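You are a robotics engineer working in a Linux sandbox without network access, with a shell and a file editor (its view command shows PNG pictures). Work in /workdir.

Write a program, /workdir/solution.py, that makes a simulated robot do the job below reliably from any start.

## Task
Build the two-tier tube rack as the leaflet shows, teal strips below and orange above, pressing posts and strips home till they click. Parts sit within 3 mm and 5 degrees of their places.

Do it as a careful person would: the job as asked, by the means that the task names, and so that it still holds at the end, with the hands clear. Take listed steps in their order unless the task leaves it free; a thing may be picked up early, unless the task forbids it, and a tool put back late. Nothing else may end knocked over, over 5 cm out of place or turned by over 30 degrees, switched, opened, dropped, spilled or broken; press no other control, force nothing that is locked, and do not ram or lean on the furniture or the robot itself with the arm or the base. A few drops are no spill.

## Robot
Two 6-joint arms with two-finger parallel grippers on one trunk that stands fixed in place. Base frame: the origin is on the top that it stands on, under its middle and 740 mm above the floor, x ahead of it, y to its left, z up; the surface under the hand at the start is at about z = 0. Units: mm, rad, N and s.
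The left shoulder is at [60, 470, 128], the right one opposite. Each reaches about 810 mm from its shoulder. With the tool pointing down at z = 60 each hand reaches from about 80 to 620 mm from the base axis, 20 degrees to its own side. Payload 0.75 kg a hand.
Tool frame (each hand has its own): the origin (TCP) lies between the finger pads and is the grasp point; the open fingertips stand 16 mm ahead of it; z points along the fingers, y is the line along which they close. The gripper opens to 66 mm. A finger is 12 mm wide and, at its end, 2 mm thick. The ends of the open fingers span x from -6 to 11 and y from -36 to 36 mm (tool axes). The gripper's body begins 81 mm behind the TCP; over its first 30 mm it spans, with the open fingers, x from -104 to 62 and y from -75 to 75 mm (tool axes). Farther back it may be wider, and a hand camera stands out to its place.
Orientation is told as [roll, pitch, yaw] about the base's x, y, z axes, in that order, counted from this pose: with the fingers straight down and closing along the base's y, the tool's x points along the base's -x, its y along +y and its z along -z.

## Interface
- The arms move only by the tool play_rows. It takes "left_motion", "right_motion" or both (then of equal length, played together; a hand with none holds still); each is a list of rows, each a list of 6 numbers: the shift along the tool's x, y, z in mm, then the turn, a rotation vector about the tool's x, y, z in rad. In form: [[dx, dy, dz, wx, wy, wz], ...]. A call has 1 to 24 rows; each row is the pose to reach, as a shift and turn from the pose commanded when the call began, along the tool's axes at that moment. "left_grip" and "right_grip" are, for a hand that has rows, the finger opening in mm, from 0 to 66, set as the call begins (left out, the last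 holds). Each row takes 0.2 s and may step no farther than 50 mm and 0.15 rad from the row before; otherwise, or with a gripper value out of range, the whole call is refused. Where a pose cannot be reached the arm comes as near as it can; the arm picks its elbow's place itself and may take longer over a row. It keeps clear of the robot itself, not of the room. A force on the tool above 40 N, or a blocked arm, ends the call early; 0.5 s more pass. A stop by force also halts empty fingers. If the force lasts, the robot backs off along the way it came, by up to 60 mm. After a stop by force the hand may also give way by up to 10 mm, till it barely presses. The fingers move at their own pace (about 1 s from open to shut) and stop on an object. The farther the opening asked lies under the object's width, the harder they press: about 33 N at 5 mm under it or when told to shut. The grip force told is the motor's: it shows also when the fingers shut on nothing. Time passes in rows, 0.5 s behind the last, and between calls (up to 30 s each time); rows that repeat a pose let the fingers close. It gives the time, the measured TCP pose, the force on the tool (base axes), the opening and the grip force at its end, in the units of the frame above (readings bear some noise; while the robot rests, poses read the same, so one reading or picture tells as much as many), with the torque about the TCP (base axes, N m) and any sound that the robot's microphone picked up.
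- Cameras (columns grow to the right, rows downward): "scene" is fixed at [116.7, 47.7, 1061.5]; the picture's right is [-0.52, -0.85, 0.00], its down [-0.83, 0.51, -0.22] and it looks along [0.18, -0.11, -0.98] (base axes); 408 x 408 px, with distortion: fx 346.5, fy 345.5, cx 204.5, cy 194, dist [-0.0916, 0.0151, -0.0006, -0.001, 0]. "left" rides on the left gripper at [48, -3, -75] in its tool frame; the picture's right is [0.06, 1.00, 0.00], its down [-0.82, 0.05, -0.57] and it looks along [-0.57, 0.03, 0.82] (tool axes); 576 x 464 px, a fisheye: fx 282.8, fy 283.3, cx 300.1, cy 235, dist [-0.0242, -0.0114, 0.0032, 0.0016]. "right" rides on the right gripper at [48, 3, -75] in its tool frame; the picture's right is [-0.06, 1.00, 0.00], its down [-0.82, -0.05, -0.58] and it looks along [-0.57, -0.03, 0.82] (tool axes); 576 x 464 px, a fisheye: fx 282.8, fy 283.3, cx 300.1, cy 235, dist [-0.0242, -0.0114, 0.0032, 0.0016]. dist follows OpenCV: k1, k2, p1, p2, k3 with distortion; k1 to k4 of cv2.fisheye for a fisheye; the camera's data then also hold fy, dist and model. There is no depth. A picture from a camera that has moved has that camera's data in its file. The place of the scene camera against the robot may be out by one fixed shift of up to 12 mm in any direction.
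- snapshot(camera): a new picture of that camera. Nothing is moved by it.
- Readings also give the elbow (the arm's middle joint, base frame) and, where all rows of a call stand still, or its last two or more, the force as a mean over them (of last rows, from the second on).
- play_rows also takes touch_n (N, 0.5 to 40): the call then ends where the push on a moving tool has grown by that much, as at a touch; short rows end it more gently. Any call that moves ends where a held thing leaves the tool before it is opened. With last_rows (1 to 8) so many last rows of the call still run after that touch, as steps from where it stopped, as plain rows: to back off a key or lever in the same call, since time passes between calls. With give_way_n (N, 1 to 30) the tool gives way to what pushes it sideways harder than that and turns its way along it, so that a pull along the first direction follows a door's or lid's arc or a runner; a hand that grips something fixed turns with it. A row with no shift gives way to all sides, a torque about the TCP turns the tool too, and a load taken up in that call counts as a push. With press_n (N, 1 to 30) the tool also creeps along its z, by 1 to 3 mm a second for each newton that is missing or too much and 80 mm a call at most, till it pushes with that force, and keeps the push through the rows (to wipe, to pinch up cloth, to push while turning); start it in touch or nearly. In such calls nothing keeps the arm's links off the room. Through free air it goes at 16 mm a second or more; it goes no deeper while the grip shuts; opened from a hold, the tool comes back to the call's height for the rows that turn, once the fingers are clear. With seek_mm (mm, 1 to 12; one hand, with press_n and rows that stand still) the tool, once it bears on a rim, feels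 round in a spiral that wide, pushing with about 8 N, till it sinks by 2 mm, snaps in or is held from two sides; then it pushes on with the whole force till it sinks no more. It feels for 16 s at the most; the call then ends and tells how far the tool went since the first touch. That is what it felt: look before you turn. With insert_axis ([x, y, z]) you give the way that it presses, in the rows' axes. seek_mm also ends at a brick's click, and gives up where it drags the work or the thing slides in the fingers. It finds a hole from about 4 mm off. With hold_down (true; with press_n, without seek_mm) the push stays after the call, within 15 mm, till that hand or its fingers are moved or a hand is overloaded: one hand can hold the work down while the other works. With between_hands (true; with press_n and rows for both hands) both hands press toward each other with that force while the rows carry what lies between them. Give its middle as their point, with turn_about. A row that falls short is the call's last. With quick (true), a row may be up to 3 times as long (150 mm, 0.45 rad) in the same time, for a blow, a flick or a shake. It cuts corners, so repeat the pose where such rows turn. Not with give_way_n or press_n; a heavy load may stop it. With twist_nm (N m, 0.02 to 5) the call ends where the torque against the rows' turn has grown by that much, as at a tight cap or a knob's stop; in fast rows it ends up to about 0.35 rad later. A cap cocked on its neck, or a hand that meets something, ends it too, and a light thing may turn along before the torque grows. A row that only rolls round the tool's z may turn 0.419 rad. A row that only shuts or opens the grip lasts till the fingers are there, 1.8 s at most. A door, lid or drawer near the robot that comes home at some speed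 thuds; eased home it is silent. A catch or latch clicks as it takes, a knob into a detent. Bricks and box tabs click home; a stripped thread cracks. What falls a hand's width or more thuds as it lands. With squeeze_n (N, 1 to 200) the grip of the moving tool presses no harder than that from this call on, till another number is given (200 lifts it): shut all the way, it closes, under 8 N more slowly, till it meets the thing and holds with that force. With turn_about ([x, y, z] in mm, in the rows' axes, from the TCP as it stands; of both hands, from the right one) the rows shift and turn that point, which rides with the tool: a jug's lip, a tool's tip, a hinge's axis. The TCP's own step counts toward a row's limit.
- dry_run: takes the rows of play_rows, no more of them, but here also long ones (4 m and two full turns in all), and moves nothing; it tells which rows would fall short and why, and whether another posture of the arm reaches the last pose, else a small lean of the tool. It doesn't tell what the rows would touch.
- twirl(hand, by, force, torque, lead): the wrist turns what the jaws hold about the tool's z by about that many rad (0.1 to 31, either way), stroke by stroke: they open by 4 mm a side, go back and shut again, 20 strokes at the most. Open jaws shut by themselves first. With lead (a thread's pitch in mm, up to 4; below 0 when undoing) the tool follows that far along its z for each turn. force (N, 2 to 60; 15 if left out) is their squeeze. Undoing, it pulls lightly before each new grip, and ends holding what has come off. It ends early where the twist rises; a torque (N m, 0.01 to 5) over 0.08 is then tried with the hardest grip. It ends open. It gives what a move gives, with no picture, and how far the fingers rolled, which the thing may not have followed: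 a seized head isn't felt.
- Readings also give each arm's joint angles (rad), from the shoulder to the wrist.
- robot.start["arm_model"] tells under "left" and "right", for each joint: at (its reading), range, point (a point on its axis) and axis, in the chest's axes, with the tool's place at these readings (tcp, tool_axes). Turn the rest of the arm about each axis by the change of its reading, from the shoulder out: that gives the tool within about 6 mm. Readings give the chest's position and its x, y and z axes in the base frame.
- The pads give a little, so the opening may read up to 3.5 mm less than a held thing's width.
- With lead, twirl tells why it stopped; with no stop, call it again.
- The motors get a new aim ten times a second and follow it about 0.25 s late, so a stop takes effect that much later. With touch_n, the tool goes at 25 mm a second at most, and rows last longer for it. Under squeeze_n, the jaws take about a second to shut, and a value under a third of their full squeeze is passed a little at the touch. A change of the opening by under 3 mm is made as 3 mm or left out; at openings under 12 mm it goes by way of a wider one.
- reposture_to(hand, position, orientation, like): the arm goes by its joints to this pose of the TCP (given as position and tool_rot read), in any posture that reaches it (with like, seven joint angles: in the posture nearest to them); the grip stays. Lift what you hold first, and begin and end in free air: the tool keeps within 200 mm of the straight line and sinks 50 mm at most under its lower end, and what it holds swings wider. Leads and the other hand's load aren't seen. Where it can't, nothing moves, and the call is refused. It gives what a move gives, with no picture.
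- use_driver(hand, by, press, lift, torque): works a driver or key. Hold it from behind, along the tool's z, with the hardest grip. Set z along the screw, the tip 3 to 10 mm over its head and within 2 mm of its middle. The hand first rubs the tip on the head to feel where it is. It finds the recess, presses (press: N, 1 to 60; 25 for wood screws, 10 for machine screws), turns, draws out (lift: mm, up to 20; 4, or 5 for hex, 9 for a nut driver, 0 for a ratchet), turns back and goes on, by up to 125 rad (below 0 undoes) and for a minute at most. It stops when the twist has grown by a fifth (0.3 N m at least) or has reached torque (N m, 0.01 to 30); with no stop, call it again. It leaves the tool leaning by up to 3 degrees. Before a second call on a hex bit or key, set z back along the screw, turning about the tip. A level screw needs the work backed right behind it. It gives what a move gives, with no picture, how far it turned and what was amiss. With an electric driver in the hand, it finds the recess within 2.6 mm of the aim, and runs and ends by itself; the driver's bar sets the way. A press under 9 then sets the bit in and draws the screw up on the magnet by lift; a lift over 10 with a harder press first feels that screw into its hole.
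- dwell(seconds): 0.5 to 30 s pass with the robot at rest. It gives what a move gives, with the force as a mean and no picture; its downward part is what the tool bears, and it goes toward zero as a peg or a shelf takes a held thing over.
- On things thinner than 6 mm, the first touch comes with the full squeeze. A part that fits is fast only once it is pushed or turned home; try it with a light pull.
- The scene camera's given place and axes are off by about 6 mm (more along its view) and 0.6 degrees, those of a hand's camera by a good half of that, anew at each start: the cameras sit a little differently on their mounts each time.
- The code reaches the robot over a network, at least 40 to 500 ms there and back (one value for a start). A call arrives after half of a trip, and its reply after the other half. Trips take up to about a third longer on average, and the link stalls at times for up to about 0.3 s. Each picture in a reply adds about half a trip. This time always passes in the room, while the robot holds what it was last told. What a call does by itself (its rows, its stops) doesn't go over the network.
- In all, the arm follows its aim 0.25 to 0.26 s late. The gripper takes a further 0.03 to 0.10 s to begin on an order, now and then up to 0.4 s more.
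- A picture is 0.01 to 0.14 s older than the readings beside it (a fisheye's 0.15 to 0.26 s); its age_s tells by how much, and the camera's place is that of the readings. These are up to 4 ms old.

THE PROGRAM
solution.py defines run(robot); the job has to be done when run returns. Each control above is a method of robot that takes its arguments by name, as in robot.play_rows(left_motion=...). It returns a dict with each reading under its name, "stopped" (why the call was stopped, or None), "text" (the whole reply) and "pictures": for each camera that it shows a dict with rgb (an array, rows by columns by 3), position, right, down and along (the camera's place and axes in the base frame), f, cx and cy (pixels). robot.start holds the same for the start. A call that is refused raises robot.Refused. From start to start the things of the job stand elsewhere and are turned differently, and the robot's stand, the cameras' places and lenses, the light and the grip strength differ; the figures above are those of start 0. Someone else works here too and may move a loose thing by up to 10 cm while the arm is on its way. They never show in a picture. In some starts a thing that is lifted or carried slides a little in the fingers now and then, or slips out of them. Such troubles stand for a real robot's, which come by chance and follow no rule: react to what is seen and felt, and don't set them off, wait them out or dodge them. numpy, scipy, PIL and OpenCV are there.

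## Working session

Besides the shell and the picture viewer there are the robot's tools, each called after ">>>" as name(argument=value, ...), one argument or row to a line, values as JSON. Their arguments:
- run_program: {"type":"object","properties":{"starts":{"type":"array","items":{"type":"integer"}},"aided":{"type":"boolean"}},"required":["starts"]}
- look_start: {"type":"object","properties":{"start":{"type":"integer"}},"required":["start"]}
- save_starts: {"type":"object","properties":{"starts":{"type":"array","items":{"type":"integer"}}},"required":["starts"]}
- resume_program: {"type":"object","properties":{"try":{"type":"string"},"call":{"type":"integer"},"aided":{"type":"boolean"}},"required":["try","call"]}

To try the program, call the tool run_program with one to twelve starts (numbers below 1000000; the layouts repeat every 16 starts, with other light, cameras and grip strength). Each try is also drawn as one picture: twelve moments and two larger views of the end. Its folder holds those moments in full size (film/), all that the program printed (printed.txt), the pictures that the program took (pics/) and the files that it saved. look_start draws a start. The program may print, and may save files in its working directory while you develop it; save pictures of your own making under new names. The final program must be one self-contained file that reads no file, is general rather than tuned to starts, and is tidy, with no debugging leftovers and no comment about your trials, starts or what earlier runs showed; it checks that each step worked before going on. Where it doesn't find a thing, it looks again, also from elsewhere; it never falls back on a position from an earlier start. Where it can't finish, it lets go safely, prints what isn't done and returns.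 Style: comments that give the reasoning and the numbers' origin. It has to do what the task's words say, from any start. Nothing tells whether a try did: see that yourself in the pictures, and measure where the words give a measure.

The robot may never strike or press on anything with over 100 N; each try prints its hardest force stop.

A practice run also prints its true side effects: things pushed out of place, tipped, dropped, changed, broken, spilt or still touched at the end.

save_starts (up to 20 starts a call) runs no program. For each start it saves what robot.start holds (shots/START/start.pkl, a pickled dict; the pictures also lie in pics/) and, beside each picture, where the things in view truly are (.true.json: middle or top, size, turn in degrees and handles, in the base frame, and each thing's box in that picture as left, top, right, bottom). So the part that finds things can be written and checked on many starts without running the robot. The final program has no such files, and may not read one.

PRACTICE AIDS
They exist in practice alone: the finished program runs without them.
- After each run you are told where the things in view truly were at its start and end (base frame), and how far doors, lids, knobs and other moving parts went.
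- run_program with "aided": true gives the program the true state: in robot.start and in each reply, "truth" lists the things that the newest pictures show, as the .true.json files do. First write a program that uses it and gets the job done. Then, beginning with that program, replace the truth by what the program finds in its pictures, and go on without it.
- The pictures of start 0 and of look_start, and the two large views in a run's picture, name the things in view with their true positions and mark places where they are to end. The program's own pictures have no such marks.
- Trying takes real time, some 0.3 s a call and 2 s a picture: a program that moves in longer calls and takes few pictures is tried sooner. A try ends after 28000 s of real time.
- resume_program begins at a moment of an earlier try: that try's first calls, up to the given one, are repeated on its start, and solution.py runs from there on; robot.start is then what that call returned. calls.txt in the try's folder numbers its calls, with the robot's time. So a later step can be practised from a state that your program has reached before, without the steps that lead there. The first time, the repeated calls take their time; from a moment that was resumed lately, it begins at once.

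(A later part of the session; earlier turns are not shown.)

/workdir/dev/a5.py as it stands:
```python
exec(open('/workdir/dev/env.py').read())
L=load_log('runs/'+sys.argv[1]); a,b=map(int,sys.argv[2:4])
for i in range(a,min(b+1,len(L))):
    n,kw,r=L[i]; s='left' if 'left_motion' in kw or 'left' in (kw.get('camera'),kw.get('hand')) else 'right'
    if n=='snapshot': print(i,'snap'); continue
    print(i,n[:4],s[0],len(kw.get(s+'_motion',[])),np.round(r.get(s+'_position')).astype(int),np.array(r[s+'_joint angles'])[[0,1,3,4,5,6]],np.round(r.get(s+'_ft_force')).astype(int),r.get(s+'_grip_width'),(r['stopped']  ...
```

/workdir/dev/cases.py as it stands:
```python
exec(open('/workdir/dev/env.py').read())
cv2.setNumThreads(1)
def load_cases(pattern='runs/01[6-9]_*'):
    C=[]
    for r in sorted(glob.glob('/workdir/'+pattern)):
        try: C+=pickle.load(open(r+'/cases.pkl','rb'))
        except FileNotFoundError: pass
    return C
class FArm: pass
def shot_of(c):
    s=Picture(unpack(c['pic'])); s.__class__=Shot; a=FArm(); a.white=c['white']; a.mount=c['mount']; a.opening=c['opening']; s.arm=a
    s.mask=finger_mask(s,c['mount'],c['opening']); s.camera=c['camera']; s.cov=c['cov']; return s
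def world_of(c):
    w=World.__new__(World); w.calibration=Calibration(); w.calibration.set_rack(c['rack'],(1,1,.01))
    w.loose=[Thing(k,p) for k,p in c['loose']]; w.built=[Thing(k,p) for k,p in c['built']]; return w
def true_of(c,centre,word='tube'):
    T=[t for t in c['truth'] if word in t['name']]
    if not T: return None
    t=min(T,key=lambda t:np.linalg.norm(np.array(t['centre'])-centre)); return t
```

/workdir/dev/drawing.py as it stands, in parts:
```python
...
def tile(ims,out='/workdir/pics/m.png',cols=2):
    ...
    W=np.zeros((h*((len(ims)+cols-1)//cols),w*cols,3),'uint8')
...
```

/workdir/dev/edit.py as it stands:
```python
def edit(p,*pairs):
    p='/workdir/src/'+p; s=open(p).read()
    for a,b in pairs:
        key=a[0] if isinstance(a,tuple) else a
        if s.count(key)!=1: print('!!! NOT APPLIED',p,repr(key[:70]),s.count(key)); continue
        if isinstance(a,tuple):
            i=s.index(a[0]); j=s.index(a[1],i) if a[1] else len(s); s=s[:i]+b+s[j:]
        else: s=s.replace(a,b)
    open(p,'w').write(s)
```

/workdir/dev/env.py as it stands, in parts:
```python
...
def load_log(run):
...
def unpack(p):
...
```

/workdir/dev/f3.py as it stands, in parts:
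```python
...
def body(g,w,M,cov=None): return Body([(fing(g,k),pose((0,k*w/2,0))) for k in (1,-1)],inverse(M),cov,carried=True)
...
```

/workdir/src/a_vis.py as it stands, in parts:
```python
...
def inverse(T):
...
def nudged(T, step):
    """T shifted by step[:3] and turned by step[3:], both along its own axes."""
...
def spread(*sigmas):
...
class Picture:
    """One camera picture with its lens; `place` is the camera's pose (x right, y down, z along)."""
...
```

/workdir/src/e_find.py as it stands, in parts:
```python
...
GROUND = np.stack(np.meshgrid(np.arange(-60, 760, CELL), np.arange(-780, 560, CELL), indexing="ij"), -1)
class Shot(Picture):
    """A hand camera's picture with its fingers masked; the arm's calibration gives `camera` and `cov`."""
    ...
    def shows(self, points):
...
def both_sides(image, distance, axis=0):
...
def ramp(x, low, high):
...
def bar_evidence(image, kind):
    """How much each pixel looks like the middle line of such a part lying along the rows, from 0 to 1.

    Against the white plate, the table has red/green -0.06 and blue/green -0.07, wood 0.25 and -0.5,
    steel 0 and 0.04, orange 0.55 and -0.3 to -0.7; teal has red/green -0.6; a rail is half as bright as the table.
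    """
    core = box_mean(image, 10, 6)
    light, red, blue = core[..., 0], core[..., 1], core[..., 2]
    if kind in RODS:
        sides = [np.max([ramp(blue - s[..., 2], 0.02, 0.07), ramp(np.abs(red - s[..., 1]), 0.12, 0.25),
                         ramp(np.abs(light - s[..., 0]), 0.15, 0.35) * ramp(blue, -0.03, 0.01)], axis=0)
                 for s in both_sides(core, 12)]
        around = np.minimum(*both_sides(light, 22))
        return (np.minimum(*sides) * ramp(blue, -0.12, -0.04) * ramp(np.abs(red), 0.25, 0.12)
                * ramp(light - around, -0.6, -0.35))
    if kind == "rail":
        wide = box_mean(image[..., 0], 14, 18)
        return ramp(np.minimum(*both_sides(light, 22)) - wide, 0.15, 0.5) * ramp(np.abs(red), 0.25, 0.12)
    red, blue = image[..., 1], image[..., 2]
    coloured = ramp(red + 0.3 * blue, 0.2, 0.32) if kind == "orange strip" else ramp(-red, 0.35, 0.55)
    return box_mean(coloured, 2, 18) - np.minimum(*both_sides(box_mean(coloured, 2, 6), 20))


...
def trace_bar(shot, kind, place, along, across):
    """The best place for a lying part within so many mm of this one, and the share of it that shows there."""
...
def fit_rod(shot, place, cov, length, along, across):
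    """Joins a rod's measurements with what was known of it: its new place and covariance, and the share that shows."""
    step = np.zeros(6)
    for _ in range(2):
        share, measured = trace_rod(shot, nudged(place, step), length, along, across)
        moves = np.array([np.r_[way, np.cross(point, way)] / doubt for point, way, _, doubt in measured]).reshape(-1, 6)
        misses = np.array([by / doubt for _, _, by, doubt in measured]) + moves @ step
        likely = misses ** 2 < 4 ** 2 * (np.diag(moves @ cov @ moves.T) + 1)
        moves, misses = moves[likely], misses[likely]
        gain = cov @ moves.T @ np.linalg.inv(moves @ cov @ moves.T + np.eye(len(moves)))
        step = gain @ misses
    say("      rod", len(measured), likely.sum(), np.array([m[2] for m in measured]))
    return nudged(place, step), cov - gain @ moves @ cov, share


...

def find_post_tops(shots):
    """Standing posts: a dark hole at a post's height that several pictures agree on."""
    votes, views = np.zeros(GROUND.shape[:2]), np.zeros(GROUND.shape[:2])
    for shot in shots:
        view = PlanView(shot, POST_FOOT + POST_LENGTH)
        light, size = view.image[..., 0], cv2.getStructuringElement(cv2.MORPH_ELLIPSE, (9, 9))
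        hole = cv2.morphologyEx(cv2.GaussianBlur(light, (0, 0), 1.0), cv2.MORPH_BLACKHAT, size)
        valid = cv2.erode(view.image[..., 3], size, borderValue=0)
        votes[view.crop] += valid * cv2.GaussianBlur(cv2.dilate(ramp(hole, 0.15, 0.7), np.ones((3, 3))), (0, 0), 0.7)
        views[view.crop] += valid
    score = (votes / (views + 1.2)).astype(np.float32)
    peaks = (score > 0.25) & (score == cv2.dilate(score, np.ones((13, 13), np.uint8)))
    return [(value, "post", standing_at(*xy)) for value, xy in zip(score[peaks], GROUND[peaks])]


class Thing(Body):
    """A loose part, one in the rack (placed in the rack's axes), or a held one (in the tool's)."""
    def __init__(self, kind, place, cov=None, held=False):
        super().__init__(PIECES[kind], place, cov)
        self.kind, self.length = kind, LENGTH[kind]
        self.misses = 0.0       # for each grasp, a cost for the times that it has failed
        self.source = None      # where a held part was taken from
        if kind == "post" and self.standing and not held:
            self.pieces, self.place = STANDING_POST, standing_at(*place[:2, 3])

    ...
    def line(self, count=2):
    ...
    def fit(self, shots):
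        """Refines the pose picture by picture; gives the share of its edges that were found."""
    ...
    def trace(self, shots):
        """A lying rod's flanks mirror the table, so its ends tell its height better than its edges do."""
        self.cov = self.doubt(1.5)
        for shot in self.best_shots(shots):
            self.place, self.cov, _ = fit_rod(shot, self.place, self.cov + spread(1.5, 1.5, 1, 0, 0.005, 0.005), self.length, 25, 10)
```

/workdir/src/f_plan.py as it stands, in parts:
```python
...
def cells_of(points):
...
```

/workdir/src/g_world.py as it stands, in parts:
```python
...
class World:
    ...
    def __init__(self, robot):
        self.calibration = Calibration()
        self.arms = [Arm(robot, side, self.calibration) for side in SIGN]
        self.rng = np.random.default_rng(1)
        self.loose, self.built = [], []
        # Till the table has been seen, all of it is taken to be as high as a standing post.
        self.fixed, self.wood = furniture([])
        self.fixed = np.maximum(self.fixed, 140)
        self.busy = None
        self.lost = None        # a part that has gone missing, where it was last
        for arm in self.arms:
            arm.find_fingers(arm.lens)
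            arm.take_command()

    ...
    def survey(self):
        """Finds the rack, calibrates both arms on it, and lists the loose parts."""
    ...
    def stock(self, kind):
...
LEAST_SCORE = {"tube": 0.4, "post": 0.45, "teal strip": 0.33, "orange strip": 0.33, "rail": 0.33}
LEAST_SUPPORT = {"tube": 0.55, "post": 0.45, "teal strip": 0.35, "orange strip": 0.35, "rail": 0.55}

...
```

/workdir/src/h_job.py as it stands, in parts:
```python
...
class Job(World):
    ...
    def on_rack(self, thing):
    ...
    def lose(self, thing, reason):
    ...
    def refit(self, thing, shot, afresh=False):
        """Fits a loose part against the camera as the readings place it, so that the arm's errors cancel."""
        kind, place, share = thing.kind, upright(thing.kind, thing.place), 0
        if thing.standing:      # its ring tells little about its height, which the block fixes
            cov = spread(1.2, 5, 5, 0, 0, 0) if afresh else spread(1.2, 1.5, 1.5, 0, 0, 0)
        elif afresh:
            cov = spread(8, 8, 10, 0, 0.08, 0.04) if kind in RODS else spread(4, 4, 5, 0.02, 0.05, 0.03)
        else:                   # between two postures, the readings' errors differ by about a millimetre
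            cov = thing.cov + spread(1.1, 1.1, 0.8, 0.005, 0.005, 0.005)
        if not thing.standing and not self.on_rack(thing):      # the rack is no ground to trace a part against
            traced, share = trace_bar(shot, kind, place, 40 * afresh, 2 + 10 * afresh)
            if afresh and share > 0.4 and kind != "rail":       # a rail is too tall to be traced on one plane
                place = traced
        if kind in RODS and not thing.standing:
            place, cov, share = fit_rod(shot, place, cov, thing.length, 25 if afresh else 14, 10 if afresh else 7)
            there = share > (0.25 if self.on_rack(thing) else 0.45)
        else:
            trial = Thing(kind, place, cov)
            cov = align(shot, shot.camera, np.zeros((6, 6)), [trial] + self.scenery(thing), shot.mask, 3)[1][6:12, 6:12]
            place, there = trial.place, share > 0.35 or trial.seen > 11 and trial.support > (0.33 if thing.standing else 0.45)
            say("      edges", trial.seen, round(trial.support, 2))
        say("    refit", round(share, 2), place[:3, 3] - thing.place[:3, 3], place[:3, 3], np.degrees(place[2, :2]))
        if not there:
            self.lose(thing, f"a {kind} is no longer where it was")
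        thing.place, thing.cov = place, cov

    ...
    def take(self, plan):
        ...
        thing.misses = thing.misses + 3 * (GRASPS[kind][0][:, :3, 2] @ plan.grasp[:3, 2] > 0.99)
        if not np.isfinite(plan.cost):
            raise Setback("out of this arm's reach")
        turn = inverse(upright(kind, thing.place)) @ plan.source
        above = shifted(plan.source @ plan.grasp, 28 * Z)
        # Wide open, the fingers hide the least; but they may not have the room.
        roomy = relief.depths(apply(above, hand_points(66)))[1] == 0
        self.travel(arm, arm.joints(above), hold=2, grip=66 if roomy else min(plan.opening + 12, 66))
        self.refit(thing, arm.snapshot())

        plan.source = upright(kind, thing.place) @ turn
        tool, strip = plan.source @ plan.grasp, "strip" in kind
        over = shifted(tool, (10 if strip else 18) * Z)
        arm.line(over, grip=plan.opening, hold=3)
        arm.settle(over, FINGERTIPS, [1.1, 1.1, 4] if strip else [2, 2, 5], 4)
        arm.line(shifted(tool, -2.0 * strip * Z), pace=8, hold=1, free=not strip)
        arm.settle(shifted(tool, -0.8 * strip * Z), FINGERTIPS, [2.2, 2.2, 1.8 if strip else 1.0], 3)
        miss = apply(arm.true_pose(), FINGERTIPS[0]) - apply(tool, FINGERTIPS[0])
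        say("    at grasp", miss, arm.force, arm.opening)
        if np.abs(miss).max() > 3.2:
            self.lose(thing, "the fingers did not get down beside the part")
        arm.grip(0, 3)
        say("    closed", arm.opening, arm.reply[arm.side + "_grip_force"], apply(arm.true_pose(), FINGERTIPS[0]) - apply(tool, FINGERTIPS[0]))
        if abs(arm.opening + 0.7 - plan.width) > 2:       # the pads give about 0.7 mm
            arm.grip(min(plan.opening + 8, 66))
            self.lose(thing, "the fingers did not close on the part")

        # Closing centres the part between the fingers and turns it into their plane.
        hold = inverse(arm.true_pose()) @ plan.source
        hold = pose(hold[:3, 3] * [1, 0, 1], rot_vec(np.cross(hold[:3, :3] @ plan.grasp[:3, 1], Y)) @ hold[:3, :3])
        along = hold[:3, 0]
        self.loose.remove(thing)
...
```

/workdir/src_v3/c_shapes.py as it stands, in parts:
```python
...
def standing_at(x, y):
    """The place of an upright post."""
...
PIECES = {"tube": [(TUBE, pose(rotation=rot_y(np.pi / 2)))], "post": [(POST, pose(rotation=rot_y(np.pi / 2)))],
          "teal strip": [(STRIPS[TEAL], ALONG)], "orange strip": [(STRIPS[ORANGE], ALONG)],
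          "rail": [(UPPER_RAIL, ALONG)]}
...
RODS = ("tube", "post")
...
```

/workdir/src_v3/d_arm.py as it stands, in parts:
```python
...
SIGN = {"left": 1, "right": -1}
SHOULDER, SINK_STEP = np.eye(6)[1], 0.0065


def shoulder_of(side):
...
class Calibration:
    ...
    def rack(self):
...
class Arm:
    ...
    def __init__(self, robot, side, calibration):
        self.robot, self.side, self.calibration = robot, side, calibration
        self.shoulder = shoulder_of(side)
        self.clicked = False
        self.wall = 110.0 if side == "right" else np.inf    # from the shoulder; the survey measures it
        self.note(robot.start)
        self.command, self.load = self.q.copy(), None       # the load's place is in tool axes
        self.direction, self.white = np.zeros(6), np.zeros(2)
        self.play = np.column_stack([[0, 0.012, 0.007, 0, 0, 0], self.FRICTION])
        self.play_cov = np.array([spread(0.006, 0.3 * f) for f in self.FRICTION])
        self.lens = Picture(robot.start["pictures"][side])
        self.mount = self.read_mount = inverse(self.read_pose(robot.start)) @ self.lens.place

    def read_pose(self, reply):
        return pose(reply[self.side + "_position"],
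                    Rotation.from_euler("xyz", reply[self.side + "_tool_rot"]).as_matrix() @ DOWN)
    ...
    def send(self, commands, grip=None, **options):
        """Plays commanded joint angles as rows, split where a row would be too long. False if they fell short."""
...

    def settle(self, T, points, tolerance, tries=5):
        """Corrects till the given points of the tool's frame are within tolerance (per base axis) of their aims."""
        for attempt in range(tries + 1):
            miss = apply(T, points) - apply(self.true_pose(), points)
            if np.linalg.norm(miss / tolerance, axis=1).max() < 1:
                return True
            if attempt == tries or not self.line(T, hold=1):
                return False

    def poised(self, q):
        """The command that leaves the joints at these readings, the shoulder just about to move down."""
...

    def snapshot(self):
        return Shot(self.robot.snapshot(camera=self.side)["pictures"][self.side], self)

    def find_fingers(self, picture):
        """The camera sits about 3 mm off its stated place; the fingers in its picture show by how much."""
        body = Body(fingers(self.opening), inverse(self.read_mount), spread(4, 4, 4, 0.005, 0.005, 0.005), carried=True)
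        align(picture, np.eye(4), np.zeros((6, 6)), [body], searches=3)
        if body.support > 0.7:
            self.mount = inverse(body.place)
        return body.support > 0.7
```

```bash
cd /workdir && for p in "53 538 556" "63 612 630"; do set -- $p; echo == $1; awk -v a=$2 -v b=$3 '$1>=a && $1<=b' runs/019_start$1/debug.txt | grep -v "  rod " | cut -c1-260; python3 dev/a5.py 019_start$1 $(($2+7)) $(($3-4)) | cut -c1-180; done
```

```text
== 53
538     refit 0.47 [ 0.3 -0.3  1.1] [205.4 279.    7.7] [ 1.1 -0. ]
540     refit 0.73 [ 1.2 -1.3  0.5] [206.6 277.8   8.2] [2.3 0. ]
543     refit 0.81 [ 0.   0.8 -0.7] [206.6 278.5   7.5] [ 1.4 -0. ]
548     at grasp [ 1.  -0.6  1.7] [-2.5  7.2 27.7] 22.9
549   #STOP stopped in row 1 (left hand): the force on the tool passed its limit at 43 N (the readings are from after the stop); the commanded pose is now the measured one ['stops so far: 1, the hardest at 43 N', 'stopped in row 1 (left hand): the force on the
549 SETBACK stopped in row 1 (left hand): the force on the tool passed its limit at 43 N (the readings are from after the stop); the commanded pose is now the measured one
550 tube [1.7 2.4 1.4 2. ] left [206.6 278.5   7.5] cost 2.0 seat [  0.   28.  135.6] grasp [ 0.2  0.  -1. ] [-18.8   0.   12. ]
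553     refit 0.35 [-1.7  0.2  1.2] [204.8 278.7   8.7] [ 1.4 -0. ]
553 SETBACK a tube is no longer where it was
545 play l 4 [209 300  17] [ 0.76 -0.21  2.61  0.19  0.63  2.29] [-1  0 15] 23.9  []
546 play l 2 [210 300  17] [ 0.74 -0.21  2.61  0.2   0.62  2.27] [-4  3 21] 22.5  []
547 play l 2 [210 300  17] [ 0.75 -0.21  2.61  0.2   0.62  2.29] [-4  9 25] 22.7  []
548 play l 2 [210 300  17] [ 0.75 -0.21  2.61  0.2   0.62  2.29] [-2  7 28] 22.9  []
549 play l 3 [207 299  18] [ 0.76 -0.21  2.61  0.2   0.63  2.28] [-4  3  3] 17.3 in row 1 (left hand): the force on the tool passed its limit a []
550 play l 4 [208 298  62] [ 0.76 -0.36  2.54  0.16  0.82  2.34] [ 0  2 -5] 17.8  []
551 play l 24 [234 296  83] [ 0.84 -0.24  2.34 -0.08  1.04 -0.29] [-5  6 -2] 65.7  []
552 play l 6 [242 296  89] [ 0.86 -0.22  2.3  -0.14  1.08 -0.87] [-3  5 -1] 65.7  []
== 63
613     refit 0.96 [-0.3  1.9 -1.6] [ 228.  -619.3    6.9] [ 0.2 -0. ]
615     refit 0.96 [-0. -0. -0.] [ 228.  -619.3    6.9] [ 0.5 -0. ]
618     refit 0.92 [-0.2 -0.2  0.1] [ 227.8 -619.5    7. ] [0.8 0. ]
623     at grasp [ 0.1 -0.3  1.7] [-4.8  6.  28.5] 24.6
624   #STOP stopped in row 1 (right hand): the force on the tool passed its limit at 52 N (the readings are from after the stop); the commanded pose is now the measured one ['stops so far: 1, the hardest at 52 N', 'stopped in row 1 (right hand): the force on t
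624 SETBACK stopped in row 1 (right hand): the force on the tool passed its limit at 52 N (the readings are from after the stop); the commanded pose is now the measured one
625 tube [7.9] right [ 227.8 -619.5    7. ] cost 7.9 seat [  0.  -28.  135.6] grasp [ 0.3  0.  -0.9] [18.9  0.  12.7]
629     refit 0.96 [-0.9 10.1  0.5] [ 226.9 -609.4    7.4] [0.6 0. ]
619 play r 4 [ 213 -626   36] [-0.56 -0.22  2.54 -0.35  0.85 -0.59] [1 0 3] 23.8  []
620 play r 4 [ 213 -626   20] [-0.56 -0.17  2.56 -0.37  0.78 -0.56] [-1  2 13] 24.2  []
621 play r 2 [ 213 -626   20] [-0.56 -0.17  2.57 -0.37  0.78 -0.56] [-1  3 18] 24.2  []
622 play r 2 [ 213 -626   20] [-0.56 -0.17  2.57 -0.38  0.78 -0.56] [-3  6 27] 24.5  []
623 play r 2 [ 213 -626   20] [-0.56 -0.17  2.57 -0.38  0.78 -0.56] [-5  6 28] 24.6  []
624 play r 3 [ 213 -623   20] [-0.54 -0.17  2.57 -0.38  0.78 -0.56] [ 0 -2  2] 17.1 in row 1 (right hand): the force on the tool passed its limit  []
625 play r 4 [ 212 -626   64] [-0.56 -0.31  2.5  -0.33  0.96 -0.65] [ 1  1 -5] 17.6  []
626 play r 24 [ 211 -608  341] [-0.62 -0.54  1.7  -0.13  1.82  0.68] [7 8 5] 65.9  []
```

```bash
cd /workdir && for p in "53 700 770" "57 392 425"; do set -- $p; echo == $1; awk -v a=$2 -v b=$3 '$1>=a && $1<=b' runs/019_start$1/debug.txt | grep -v "  rod \|sink\|candidate\|edges\| rack \| load \|press\|eased" | cut -c1-150; done; grep -h "left the tool" runs/01[0-8]*/debug.txt | cut -c1-60 | head -20; grep -l "left the tool" runs/0*/debug.txt
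```

```text
== 53
704 orange strip [0.2] left [517.1 286.5   0.1] cost 0.2 seat [-105.     0.   142.5] grasp [ 0.  0. -1.] [ 3.3  0.  24.7]
707     refit 0.92 [ 0.   0.3 -0.7] [517.1 286.8  -0.5] [-0.4 -0.9]
709     refit 0.94 [ 0.2 -0.2  0.4] [517.3 286.5  -0.1] [-0.5 -1.2]
711     at grasp [ 0.2  0.3 -1.1] [ 1.8 -1.   5.3] 16.7
712     closed 11.0 25.3 [ 0.2  0.  -0.6]
714   #STOP stopped in row 6 (left hand): the held thing left the tool; the commanded pose is now the measured one ['stops so far: 1, the hardest at 4
714 SETBACK stopped in row 6 (left hand): the held thing left the tool; the commanded pose is now the measured one
731 orange strip [0.2] left [522.  284.6   0.8] cost 0.2 seat [-105.     0.   142.5] grasp [ 0.  0. -1.] [ 3.3  0.  24.7]
733     refit 0.49 [-3.6  3.2 -3.7] [518.4 287.9  -2.8] [2.3 0.9]
735     refit 0.54 [-0.4 -0.4 -0.3] [518.  287.4  -3.1] [2.9 1.4]
737     at grasp [ 0.3  0.3 -2.4] [-0.1  0.1  3.1] 17.3
738     closed 13.1 25.3 [-0.3  0.9 -2.8]
739 SETBACK the fingers did not close on the part
756 orange strip [0.2] left [520.3 285.5   0.9] cost 0.2 seat [-105.     0.   142.5] grasp [ 0.  0. -1.] [ 3.3  0.  24.7]
758     refit 0.55 [-5.3  1.   0.1] [515.  286.4   1. ] [-0.9  0.9]
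760     refit 0.47 [-0.5  0.3 -0.6] [514.5 286.7   0.4] [-0.8  1.3]
767     at grasp [ 4.6 -1.9  4.7] [ 8.7 -4.2 13.5] 18.0
767 SETBACK the fingers did not get down beside the part
768   #STOP stopped in row 3 (left hand): the held thing left the tool; the commanded pose is now the measured one ['stops so far: 1, the hardest at 4
768 SETBACK stopped in row 3 (left hand): the held thing left the tool; the commanded pose is now the measured one
== 57
394 checkpoint 3 cpu 44
394 rail [0.  0.1] left [166.5 262.1   0.5] cost 0.1 seat [-105.    0.  118.] grasp [ 0.  0. -1.] [-3.3  0.  19. ]
398     refit 0.64 [-1.2  0.7  0.6] [165.3 262.8   1.2] [-0.2 -0.6]
400     refit 0.52 [-0.2 -0.3 -0.6] [165.2 262.5   0.6] [-0.3 -0.3]
402     at grasp [-1.3  0.3 -0.7] [-1.  -1.9  3.5] 32.8
403     closed 19.2 33.3 [-0.5  0.5 -1. ]
404   #STOP stopped in row 4 (left hand): the held thing left the tool; the commanded pose is now the measured one ['stopped in row 4 (left hand): the
404 SETBACK stopped in row 4 (left hand): the held thing left the tool; the commanded pose is now the measured one
409 rail [0.  0.1] left [163.8 262.1   0.8] cost 0.1 seat [-105.    0.  118.] grasp [ 0.  0. -1.] [-3.3  0.  19. ]
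411     refit 0.72 [-1.7 -0.4  0.1] [162.1 261.7   0.9] [-0.1 -0.4]
413     refit 0.52 [ 0.3 -0.3 -0.3] [162.4 261.4   0.7] [-0.2 -0.2]
415     at grasp [-0.3  0.4  0.5] [ 0.  -0.5  4.4] 33.0
416     closed 19.2 32.1 [-0.7  1.4 -0.5]
296   #STOP stopped in row 3 (right hand): the held thing le
332   #STOP stopped in row 3 (right hand): the held thing le
221   #STOP stopped in row 3 (right hand): the held thing le
221 SETBACK stopped in row 3 (right hand): the held thing le
536   #STOP stopped in row 4 (right hand): the held thing le
536 SETBACK stopped in row 4 (right hand): the held thing le
runs/011_start1/debug.txt
runs/016_start8/debug.txt
runs/018_start0/debug.txt
runs/019_start50/debug.txt
runs/019_start53/debug.txt
runs/019_start57/debug.txt
```

```bash
cd /workdir && awk '$1>=766' runs/019_start53/debug.txt | grep -v "  rod \|sink\|edges\| rack " | cut -c1-170 | head -24;  python3 - <<'E'
exec(open('/workdir/dev/cases.py').read())
C=[c for c in load_cases('runs/019_start53') if c['n'] in (709,735,760) or c['n']>770]
print([(c['n'],c['what']) for c in C])
ims=[cv2.imdecode(x['pic']['rgb'],1) for x in C[:6]]
tile(ims,cols=3)
E
```

```text
767     at grasp [ 4.6 -1.9  4.7] [ 8.7 -4.2 13.5] 18.0
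767 SETBACK the fingers did not get down beside the part
768   #STOP stopped in row 3 (left hand): the held thing left the tool; the commanded pose is now the measured one ['stops so far: 1, the hardest at 43 N', 'stopped in ro
768 SETBACK stopped in row 3 (left hand): the held thing left the tool; the commanded pose is now the measured one
773   candidate orange strip 0.92 0.87 [515. 287.  -0.]
773 orange strip [0.4] left [514.8 286.7  -0.4] cost 0.4 seat [-105.     0.   142.5] grasp [-0.2  0.  -1. ] [ 6.   0.  24.8]
775     refit 0.93 [ 0.3  0.1 -0.1] [515.1 286.8  -0.4] [-0.2 -0.8]
777     refit 0.93 [-0.2  0.3 -0.6] [515.  287.1  -1. ] [-0.3 -1.2]
780     at grasp [-0.6  0.3 -0.3] [-2.8  0.5  4.4] 16.6
781     closed 11.0 25.0 [-0.9 -0.1 -0.2]
784     load  (85, 0.76, 57, array([-0. ,  0.2,  0.2,  0.6,  0.4, -0.2])) (85, 0.76, 57, array([-0. ,  0.2,  0.3,  0.6,  0.5, -0.2]))
786     load  (85, 0.76, 58, array([-0.1, -0. ,  0. , -0.3, -0. , -0. ])) (84, 0.81, 58, array([-0.7, -0. ,  0.5, -0.3, -0.1, -0. ]))
788     load  (85, 0.85, 58, array([-0.1, -0. , -0. , -0.1, -0.2, -0. ])) (84, 0.81, 58, array([-0.4, -0. ,  0.1, -0.1, -0.4,  0. ]))
792     over [0. 0. 0.] [-0.4 -0.1 14.2] [-0.2 -0.1 14.1]
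798       down [0.6 0.6 0.5] [0.7 0.6 2.2] [-9.3  9.4  1.6]
799       press 8 [0.9 0.4 0.2] [0.9 0.4 2.1] [-2.6  3.8  7.1] False
800       press 12 [ 0.8  0.4 -0.4] [0.8 0.4 1.5] [-4.6  5.2 11. ] False
801       press 16 [ 1.   0.1 -1.2] [1.1 0.1 0.9] [-3.5  4.  13.8] True
802       eased [ 1.   0.1 -1. ] [1.1 0.1 1.1] [ 2.  -1.8  5.9] True 11.0
804 checkpoint 6 cpu 69
805 end cpu 69 MB 264
[(709, 'refit'), (735, 'refit'), (760, 'refit'), (775, 'refit'), (777, 'refit'), (784, 'rack'), (784, 'load'), (786, 'rack'), (786, 'load'), (788, 'rack'), (788, 'load')]
```

View /workdir/pics/m.png

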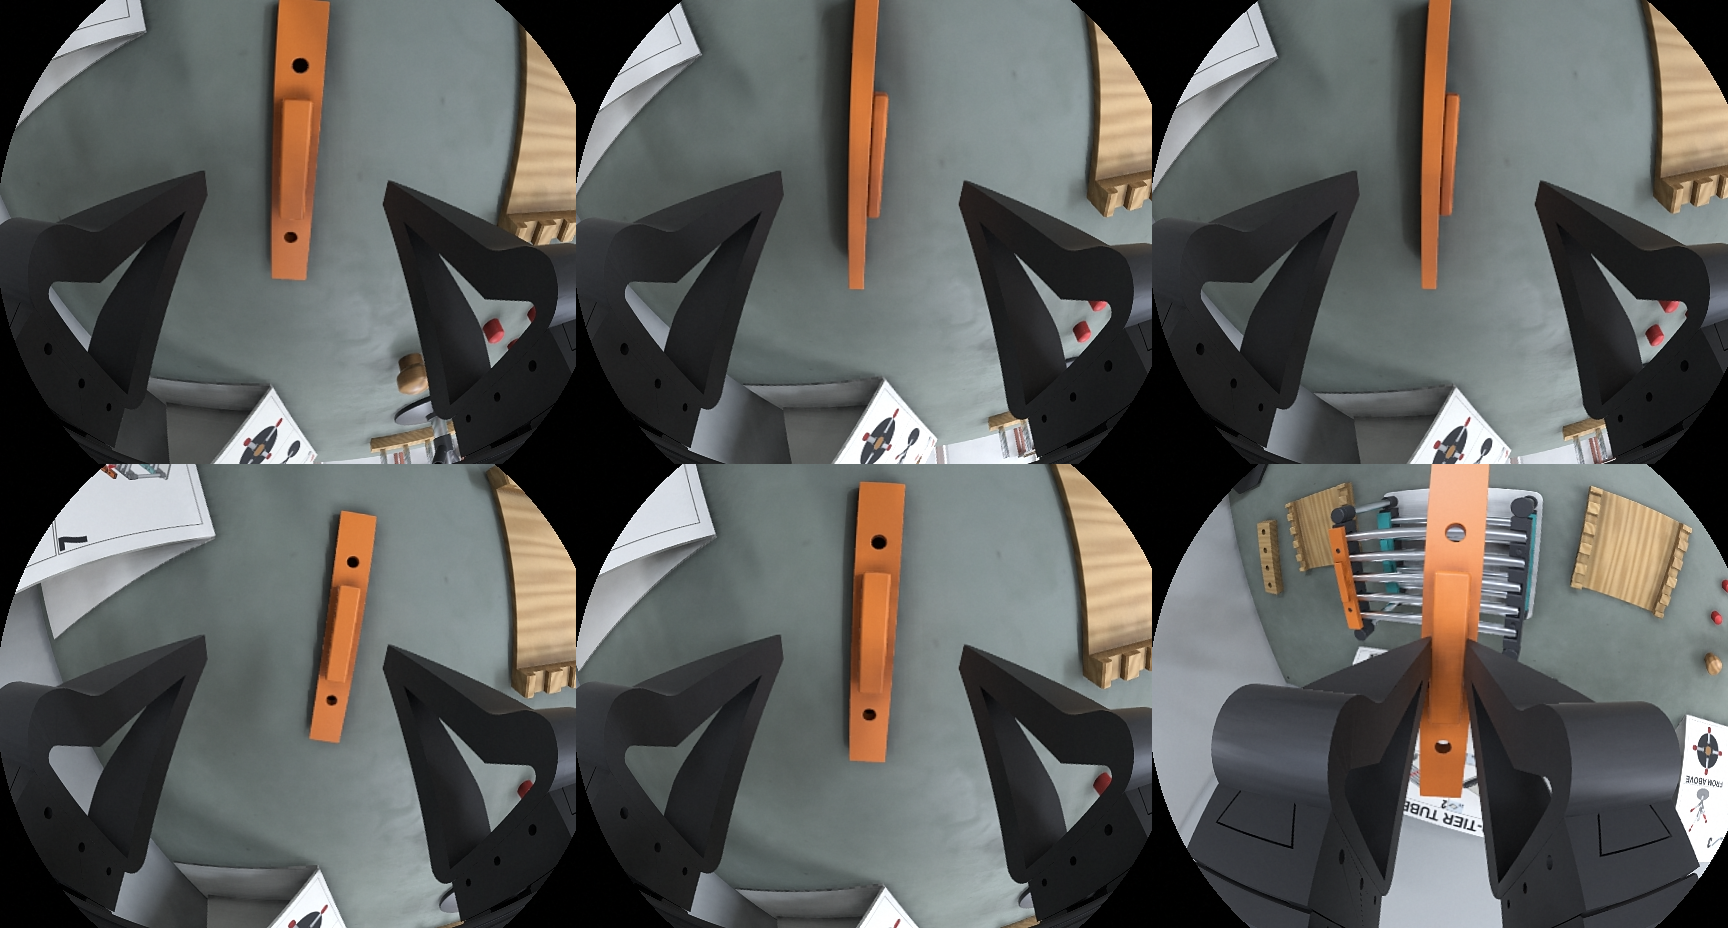

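```bash
cd /workdir && cp -r src src_v4 && python3 - <<'E'
exec(open('/workdir/dev/edit.py').read())
edit('e_find.py',
("""        sides = [np.max([ramp(blue - s[..., 2], 0.02, 0.07), ramp(np.abs(red - s[..., 1]), 0.12, 0.25),
                         ramp(np.abs(light - s[..., 0]), 0.15, 0.35) * ramp(blue, -0.03, 0.01)], axis=0)
                 for s in both_sides(core, 12)]
        around = np.minimum(*both_sides(light, 22))
        return (np.minimum(*sides) * ramp(blue, -0.12, -0.04) * ramp(np.abs(red), 0.25, 0.12)
""","""        # Against each side, steel is bluer, or less green, or not as coloured, or grey and of another brightness.
        sides = [np.max([ramp(bluer, 0.02, 0.07), ramp(bluer + redder, 0.03, 0.08) * ramp(bluer, -0.03, 0),
                         ramp(np.abs(redder), 0.12, 0.25), ramp(np.abs(lighter), 0.15, 0.35) * ramp(blue, -0.03, 0.01)], axis=0)
                 for lighter, redder, bluer, _ in (np.moveaxis(core - side, -1, 0) for side in both_sides(core, 12))]
        around = np.minimum(*both_sides(light, 22))
        return (np.minimum(*sides) * ramp(blue, -0.18, -0.08) * ramp(np.abs(red), 0.25, 0.12)
"""),
('''    """Joins a rod's measurements with what was known of it: its new place and covariance, and the share that shows."""''',
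 '''    """Joins a rod's measurements with what was known: its place, covariance, the share that shows, and the ends seen."""'''),
("    return nudged(place, step), cov - gain @ moves @ cov, share\n","    return nudged(place, step), cov - gain @ moves @ cov, share, np.count_nonzero(moves[:, 0])\n"),
("""            self.place, self.cov, _ = fit_rod(shot, self.place, self.cov + spread(1.5, 1.5, 1, 0, 0.005, 0.005), self.length, 25, 10)
""","""            cov = self.cov + spread(1.5, 1.5, 1, 0, 0.005, 0.005)
            self.place, self.cov = fit_rod(shot, self.place, cov, self.length, 25, 10)[:2]
"""),
('''    """Standing posts: a dark hole at a post's height that several pictures agree on."""''',
 '''    """Standing posts: a dark hole at a post's height that several pictures agree on, the more so in a row of four."""'''),
("""    return [(value, "post", standing_at(*xy)) for value, xy in zip(score[peaks], GROUND[peaks])]
""","""    angles = np.radians(np.arange(180.0))
    steps = BLOCK_PITCH * np.arange(-3, 4)[:, None, None] * np.column_stack([np.cos(angles), np.sin(angles)])
    near, found = cv2.dilate(score, np.ones((3, 3))), []
    for value, xy in zip(score[peaks], GROUND[peaks]):
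        row = near[tuple(cells_of(xy + steps).T)]
        mates = max(row[:, first:first + 4].sum(1).max() for first in range(4)) - row[0, 3]
        found.append((value + mates / 3, "post", standing_at(*xy)))
    return found
"""),
("        self.source = None      # where a held part was taken from\n","        self.source = None      # where a held part was taken from\n        self.ends = 0           # how often an end of a lying rod has shown where it should\n"),
("def find_post_tops(shots):","BLOCK_PITCH = 46.0      # between the holes of the wooden block that holds the posts\n\n\ndef find_post_tops(shots):"),
)
edit('d_arm.py',
("""    def snapshot(self):
        return Shot(self.robot.snapshot(camera=self.side)["pictures"][self.side], self)
""","""    def snapshot(self):
        data = self.robot.snapshot(camera=self.side)["pictures"][self.side]
        if self.mount_support < 0.85 and not self.load:
            self.find_fingers(Picture(data))
        return Shot(data, self)
"""),
('''"""The camera sits about 3 mm off its stated place; the fingers in its picture show by how much."""''',
 '''"""The camera sits several mm off its stated place; the picture that shows the fingers best tells by how much."""'''),
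("""        if body.support > 0.7:
            self.mount = inverse(body.place)
        return body.support > 0.7""","""        if body.support > self.mount_support:
            self.mount, self.mount_support = inverse(body.place), body.support"""),
("""        self.mount = self.read_mount = inverse(self.read_pose(robot.start)) @ self.lens.place
""","""        self.mount = self.read_mount = inverse(self.read_pose(robot.start)) @ self.lens.place
        self.mount_support = 0.4
        self.find_fingers(self.lens)
"""),
('''        """Corrects till the given points of the tool's frame are within tolerance (per base axis) of their aims."""
''','''        """Corrects till the given points of the tool's frame are within tolerance (per base axis) of their aims."""
'''),
("""            if attempt == tries or not self.line(T, hold=1):
""","""            if attempt == tries or self.force[2] > BEARING or not self.line(T, hold=1):
"""),
("SHOULDER, SINK_STEP = np.eye(6)[1], 0.0065\n","SHOULDER, SINK_STEP = np.eye(6)[1], 0.0065\nBEARING = 12.0      # N upward: more than the joints' friction shows, so the hand stands on something\n"),
)
edit('g_world.py',("            arm.find_fingers(arm.lens)\n",""),
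('LEAST_SUPPORT = {"tube": 0.55, "post": 0.45,','LEAST_SUPPORT = {"tube": 0.55, "post": 0.33,'))
edit('h_job.py',
(("        if not thing.standing and not self.on_rack(thing):      # the rack is no ground","        else:\n            trial = Thing(kind, place, cov)"),
"""        places = [place]
        if not thing.standing and not self.on_rack(thing):      # the rack is no ground to trace a part against
            traced, share = trace_bar(shot, kind, place, 90 * afresh, 2 + 10 * afresh)
            if afresh and share > 0.4 and kind != "rail":       # a rail is too tall to be traced on one plane
                places.append(traced)
        if kind in RODS and not thing.standing:
            fits = [fit_rod(shot, place, cov, thing.length, 25 if afresh else 14, 10 if afresh else 7) for place in places]
            place, cov, share, ends = max(fits, key=lambda fit: fit[3])
            thing.ends = ends + thing.ends * (not afresh)
            there = share > (0.25 if self.on_rack(thing) else 0.45)
"""),
("            trial = Thing(kind, place, cov)\n","            trial = Thing(kind, places[-1], cov)\n"),
("""        self.refit(thing, arm.snapshot())

""","""        self.refit(thing, arm.snapshot())
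        if kind in RODS and not thing.standing and thing.ends < 3:      # of five: the close look shows only one
            self.lose(thing, f"the ends of a {kind} do not show")

"""),
("""            self.lose(thing, "the fingers did not get down beside the part")
""","""            self.lose(thing, "the fingers did not get down beside the part")
        if arm.force[2] > BEARING:      # pressed on the table, the fingers would scrape as they close
            arm.send([arm.poised(arm.q)] * 2)
"""),
)
E
sed -n '/        places = \[place\]/,/thing.place, thing.cov = place, cov/p' src/h_job.py | head -30; cat dev/p1.py | head -40
```

```text
        places = [place]
        if not thing.standing and not self.on_rack(thing):      # the rack is no ground to trace a part against
            traced, share = trace_bar(shot, kind, place, 90 * afresh, 2 + 10 * afresh)
            if afresh and share > 0.4 and kind != "rail":       # a rail is too tall to be traced on one plane
                places.append(traced)
        if kind in RODS and not thing.standing:
            fits = [fit_rod(shot, place, cov, thing.length, 25 if afresh else 14, 10 if afresh else 7) for place in places]
            place, cov, share, ends = max(fits, key=lambda fit: fit[3])
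            thing.ends = ends + thing.ends * (not afresh)
            there = share > (0.25 if self.on_rack(thing) else 0.45)
        else:
            trial = Thing(kind, places[-1], cov)
            cov = align(shot, shot.camera, np.zeros((6, 6)), [trial] + self.scenery(thing), shot.mask, 3)[1][6:12, 6:12]
            place, there = trial.place, share > 0.35 or trial.seen > 11 and trial.support > (0.33 if thing.standing else 0.45)
            say("      edges", trial.seen, round(trial.support, 2))
        say("    refit", round(share, 2), place[:3, 3] - thing.place[:3, 3], place[:3, 3], np.degrees(place[2, :2]))
        if not there:
            self.lose(thing, f"a {kind} is no longer where it was")
        thing.place, thing.cov = place, cov
__name__='x'; exec(open('/workdir/dev/cache.py').read())
import copy
def job_of(run):
    f=f'/tmp/job_{run[-2:]}.pkl'
    j=Job.__new__(Job); cal,shots,truth=survey(run)
    j.calibration=cal; j.arms=sorted({s.arm for s in shots},key=lambda a:a.side); j.arms[1].wall=212 if int(run[-2:])%16 in (6,15) else 112; j.rng=np.random.default_rng(1); j.loose,j.built=[],[]; j.busy=j.lost=None
    if os.path.exists(f): j.fixed,j.wood,L=pickle.load(open(f,'rb')); j.loose=[Thing(k,p) for k,p in L]
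    else:
        j.fixed,j.wood=furniture([PlanView(s,0) for s in shots]); j.loose=j.list_things(shots,list(PIECES)); pickle.dump((j.fixed,j.wood,[(t.kind,t.place) for t in j.loose]),open(f,'wb'))
    return j
def say(*a): pass
def simulate(j):
    out=[]
    for kind,seats in STEPS:
        seats=list(seats); o=[]
        while seats and j.stock(kind) and len(o)<8:
            try: p=j.choose(kind,seats)
            except Failed: o.append('FAIL'); break
            j.loose.remove(p.thing)
            lean=np.degrees(np.arccos(-(p.target@p.grasp)[2,2]))
            o.append(f"{p.arm.side[0]}{p.cost:.0f}"+(f'/{lean:.0f}' if kind=='post' else '')+('R' if p.seat is None else ''))
            if p.seat is None: j.loose.append(Thing(p.thing.kind,p.target))
            else: j.built.append(Thing(kind,p.seat)); seats=[s for s in seats if s is not p.seat]
        out.append(kind[:2]+':'+' '.join(o)+(' MISSING' if seats else ''))
    return ' | '.join(out)
if len(sys.argv)>1:
  for n in sys.argv[1:]:
    j=job_of('runs/009_start'+n); t=time.process_time(); print(int(n)%16,simulate(j),round(time.process_time()-t),flush=True)
```

```bash
cd /workdir && python3 - <<'E'
exec(open('/workdir/dev/edit.py').read())
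edit('d_arm.py',
("    def settle(self, T, points, tolerance, tries=5):","    def settle(self, T, points, tolerance, tries=5, most_force=np.inf):"),
("self.force[2] > BEARING or not","self.force[2] > most_force or not"))
edit('h_job.py',("[2.2, 2.2, 1.8 if strip else 1.0], 3)","[2.2, 2.2, 1.8 if strip else 1.0], 3, BEARING)"))
E
cat > dev/s2.py <<'E'
# python3 dev/s2.py RUN... : the present survey on a logged run's pictures
exec(open('/workdir/dev/env.py').read())
import os
cv2.setNumThreads(1)
class Fake:
    class Refused(Exception): pass
    def __init__(s,L): s.L=L; s.n=0; s.start=s.un(L[0][2])
    def un(s,r): return dict(r,pictures={k:unpack(v) for k,v in (r.get('pictures') or {}).items()})
    def __getattr__(s,name):
        def call(**kw):
            if name!='snapshot' and s.L[s.n+1][0]=='snapshot': return s.un(s.L[s.n][2])
            s.n+=1
            while s.L[s.n][0]!=name: s.n+=1
            return s.un(s.L[s.n][2])
        return call
LOG=[]
def say(*a): LOG.append(a)
def surveyed(run):
    L=load_log('runs/'+run); j=Job(Fake(L)); j.survey(); return j,L
if __name__=='__main__':
  for run in sys.argv[1:]:
    run=os.path.basename(run); LOG.clear(); j,L=surveyed(run)
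    truth=[t for l in L[:45] for t in (l[2].get('truth') or [])]
    base=[t for t in truth if 'base' in t['name']][0]; off=np.r_[j.calibration.rack[:2,3]-base['centre'][:2],0]
    def err(t): return min([np.linalg.norm((x['centre']+off-t.place[:3,3])[:2]) for x in truth if t.kind.split()[-1] in x['name']],default=-1)
    P=[(round(float(a[2]),2),round(float(a[3]),2)) for a in LOG if a[0]=='  candidate' and a[1]=='post']
    print(run,[len(j.stock(k)) for k in PIECES],'tube',round(max(err(t) for t in j.stock('tube'))),'post',sorted(round(err(t)) for t in j.stock('post')),'sums',[round(a+b,2) for a,b in sorted(P,key=lambda p:-sum(p))[:6]],'minsup',min(b for a,b in P[:4]),flush=True)
E
time (ls -d runs/01[89]_* | xargs -P 2 -n 5 python3 dev/s2.py 2>&1 | sed 's/_start/ /')
```

```text
018 0 [10, 4, 2, 2, 2] tube 6 post [4, 5, 5, 51] sums [2.21, 2.17, 2.06, 1.95, 1.38, 1.33] minsup 0.56
018 6 [10, 4, 2, 2, 2] tube 3 post [1, 2, 2, 46] sums [2.03, 1.95, 1.89, 1.74, 1.37, 1.35] minsup 0.57
018 11 [10, 4, 2, 2, 2] tube 3 post [1, 1, 2, 45] sums [2.34, 2.33, 2.3, 2.28, 1.44, 1.33] minsup 0.77
018 7 [10, 4, 2, 2, 2] tube 27 post [0, 1, 1, 45] sums [2.2, 2.2, 2.12, 2.05, 1.37, 1.18] minsup 0.6
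018 2 [10, 4, 2, 2, 2] tube 5 post [3, 3, 3, 49] sums [2.22, 2.21, 2.2, 2.13, 1.28, 1.22] minsup 0.71
018 8 [10, 4, 2, 2, 0] tube 3 post [3, 3, 3, 4] sums [2.25, 2.15, 2.14, 2.13, 1.24, 1.21] minsup 0.63
018 33 [10, 4, 2, 2, 2] tube 9 post [7, 8, 8, 39] sums [2.24, 2.23, 2.12, 2.07, 1.19, 1.18] minsup 0.73
019 48 [10, 4, 2, 2, 2] tube 6 post [3, 4, 4, 50] sums [2.27, 2.26, 2.18, 1.95, 1.43, 1.39] minsup 0.64
018 36 [10, 4, 2, 2, 2] tube 7 post [5, 5, 6, 41] sums [2.23, 2.13, 2.04, 1.97, 1.24, 1.2] minsup 0.65
019 49 [10, 4, 2, 2, 2] tube 8 post [7, 8, 9, 40] sums [1.97, 1.94, 1.86, 1.8, 1.15, 1.14] minsup 0.56
019 57 [10, 4, 2, 2, 2] tube 6 post [5, 6, 6, 51] sums [2.22, 2.18, 2.16, 2.05, 1.45, 1.41] minsup 0.64
019 50 [10, 4, 2, 2, 2] tube 4 post [3, 3, 3, 48] sums [1.96, 1.95, 1.92, 1.91, 1.13, 1.1] minsup 0.59
019 58 [10, 4, 2, 2, 2] tube 3 post [3, 3, 4, 43] sums [2.14, 2.13, 2.05, 2.02, 1.29, 1.27] minsup 0.58
019 51 [10, 4, 2, 2, 2] tube 5 post [1, 1, 1, 45] sums [1.97, 1.94, 1.91, 1.83, 1.24, 1.24] minsup 0.62
019 61 [10, 4, 2, 2, 2] tube 5 post [4, 4, 4, 49] sums [2.15, 2.14, 2.06, 1.95, 1.41, 1.39] minsup 0.49
019 52 [10, 4, 2, 2, 2] tube 7 post [5, 5, 6, 41] sums [2.2, 2.12, 2.08, 2.02, 1.34, 1.21] minsup 0.69
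019 53 [10, 4, 2, 2, 2] tube 3 post [0, 0, 1, 46] sums [2.14, 2.13, 2.13, 2.09, 1.23, 1.22] minsup 0.61
019 62 [10, 4, 2, 2, 2] tube 4 post [2, 2, 2, 44] sums [2.34, 2.25, 2.12, 2.04, 1.26, 1.14] minsup 0.72
019 54 [10, 4, 2, 2, 2] tube 3 post [1, 1, 2, 46] sums [1.84, 1.79, 1.77, 1.75, 1.24, 1.24] minsup 0.49
019 63 [10, 4, 2, 2, 2] tube 3 post [1, 3, 3, 48] sums [2.08, 1.94, 1.9, 1.81, 1.06, 1.05] minsup 0.53
real	6m18.995s
user	11m45.201s
sys	0m34.152s
```

```bash
cd /workdir && grep "candidate rail" runs/018_start8/debug.txt | head -8; tail -3 runs/018_start8/debug.txt | cut -c1-150; cat > /tmp/t.py <<'E'
import sys; sys.argv=sys.argv[:1]
__name__='x'; exec(open('/workdir/dev/s2.py').read())
j,L=surveyed('018_start8'); print([a[1:] for a in LOG if a[0]=='  candidate' and a[1]=='rail'][:6])
print([ (t['name'],t['centre']) for t in L[0][2]['truth'] if 'rail' in t['name']])
LOG.clear()
j,L=surveyed('018_start7'); truth=[t for l in L[:45] for t in (l[2].get('truth') or []) if 'tube' in t['name']]
for t in j.stock('tube'):
    x=min(truth,key=lambda x:np.linalg.norm(x['centre']-t.place[:3,3]))
    if np.linalg.norm(x['centre']-t.place[:3,3])>8: print(t.place[:3,3],x['centre'],t.score)
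E
python3 /tmp/t.py
```

```text
43   candidate rail 0.94 0.3 [106. 151.   1.]
43   candidate rail 0.9 0.3 [408. 229.  -0.]
43   candidate rail 0.87 0.4 [ 438. -348.    0.]
43   candidate rail 0.85 0.37 [316. 277.  -1.]
43   candidate rail 0.83 0.4 [ 384. -322.   -0.]
43   candidate rail 0.78 0.29 [ 212. -413.   -0.]
43   candidate rail 0.76 0.44 [390. 256.   0.]
43   candidate rail 0.71 0.27 [ 536. -345.    1.]
836       eased [-1.1  1.1 -1.4] [-0.9  1.1  0.5] [-1.7  0.3  4.9] True 10.8
838 checkpoint 6 cpu 76
839 end cpu 76 MB 263
[('rail', np.float32(0.94), np.float64(0.3), array([106., 151.,   1.])), ('rail', np.float32(0.9), np.float64(0.3), array([408., 229.,  -0.])), ('rail', np.float32(0.87), np.float64(0.4), array([ 438., -348.,    0.])), ('rail', np.float32(0.85), np.float64(0.37), array([316., 277.,  -1.])), ('rail', np.float32(0.83), np.float64(0.4), array([ 384., -322.,   -0.])), ('rail', np.float32(0.78), np.float64(0.29), array([ 212., -413.,   -0.]))]
[('black side rail', [392.0, 230.0, 17.0]), ('black side rail', [436.0, -346.0, 17.0])]
[345.8  218.52  23.27] [341.0, 225.0, 22.0] 1.8254370707493284
[ 314.6  -350.21   20.88] [310.0, -320.0, 22.0] 1.730951427575855
```

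```bash
cd /workdir && grep "candidate rail" runs/018_start8/debug.txt | tail -n +9 | awk '$1>43' | head -6; awk '$1>43' runs/018_start8/debug.txt | grep -A7 "^[0-9]* rail" | grep "rail\|edges\|refit" | cut -c1-120| head -12; P=runs/018_start8/pics; ls $P/*.png | sed -n 4,24p | xargs -n1 basename | tr '\n' ' '; python3 dev/mont.py $(ls $P/*.png | sed -n '7p;15p') -s 1.6 -c 2 -o pics/m.png
```

```text
519   candidate rail 0.87 0.43 [ 435. -348.    1.]
519   candidate rail 0.82 0.87 [392. 229.  -0.]
519   candidate rail 0.81 0.46 [ 383. -321.   -0.]
519   candidate rail 0.79 0.3 [ 213. -411.   -1.]
519   candidate rail 0.65 0.21 [  36. -613.   -0.]
519   candidate rail 0.64 0.47 [310. -57.   1.]
519 rail [0.8 0. ] right [ 432.3 -347.7    0.6] cost 0.0 seat [105.   0. 118.] grasp [ 0.  0. -1.] [ 3.3  0.  19. ]
521     refit 0.86 147 0.62 [ 0.   0.2 -0.2] [ 432.3 -347.5    0.3] [0.  1.3]
523     refit 0.62 115 0.65 [-0.4 -0.6 -0.2] [ 432.  -348.1    0.1] [0.3 1.2]
551 rail [0.8] left [392.2 228.8  -0.5] cost 0.8 seat [-105.    0.  118.] grasp [ 0.  0. -1.] [ 3.3  0.  19. ]
554     refit 0.91 172 0.62 [-1.6 -0.7  1.2] [390.6 228.1   0.7] [-0.1 -0.4]
557     refit 0.74 113 0.65 [-0.6 -0.2 -0.2] [390.  227.9   0.4] [-0.3 -0.4]
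007_left.png 010_left.png 012_left.png 015_left.png 017_left.png 019_left.png 022_left.png 024_left.png 028_right.png 031_right.png 033_right.png 036_right.png 038_right.png 040_right.png 043_right.png 045_right.png 048_right.png 050_right.png 053_right.png 057_left.png 060_left.png 
```

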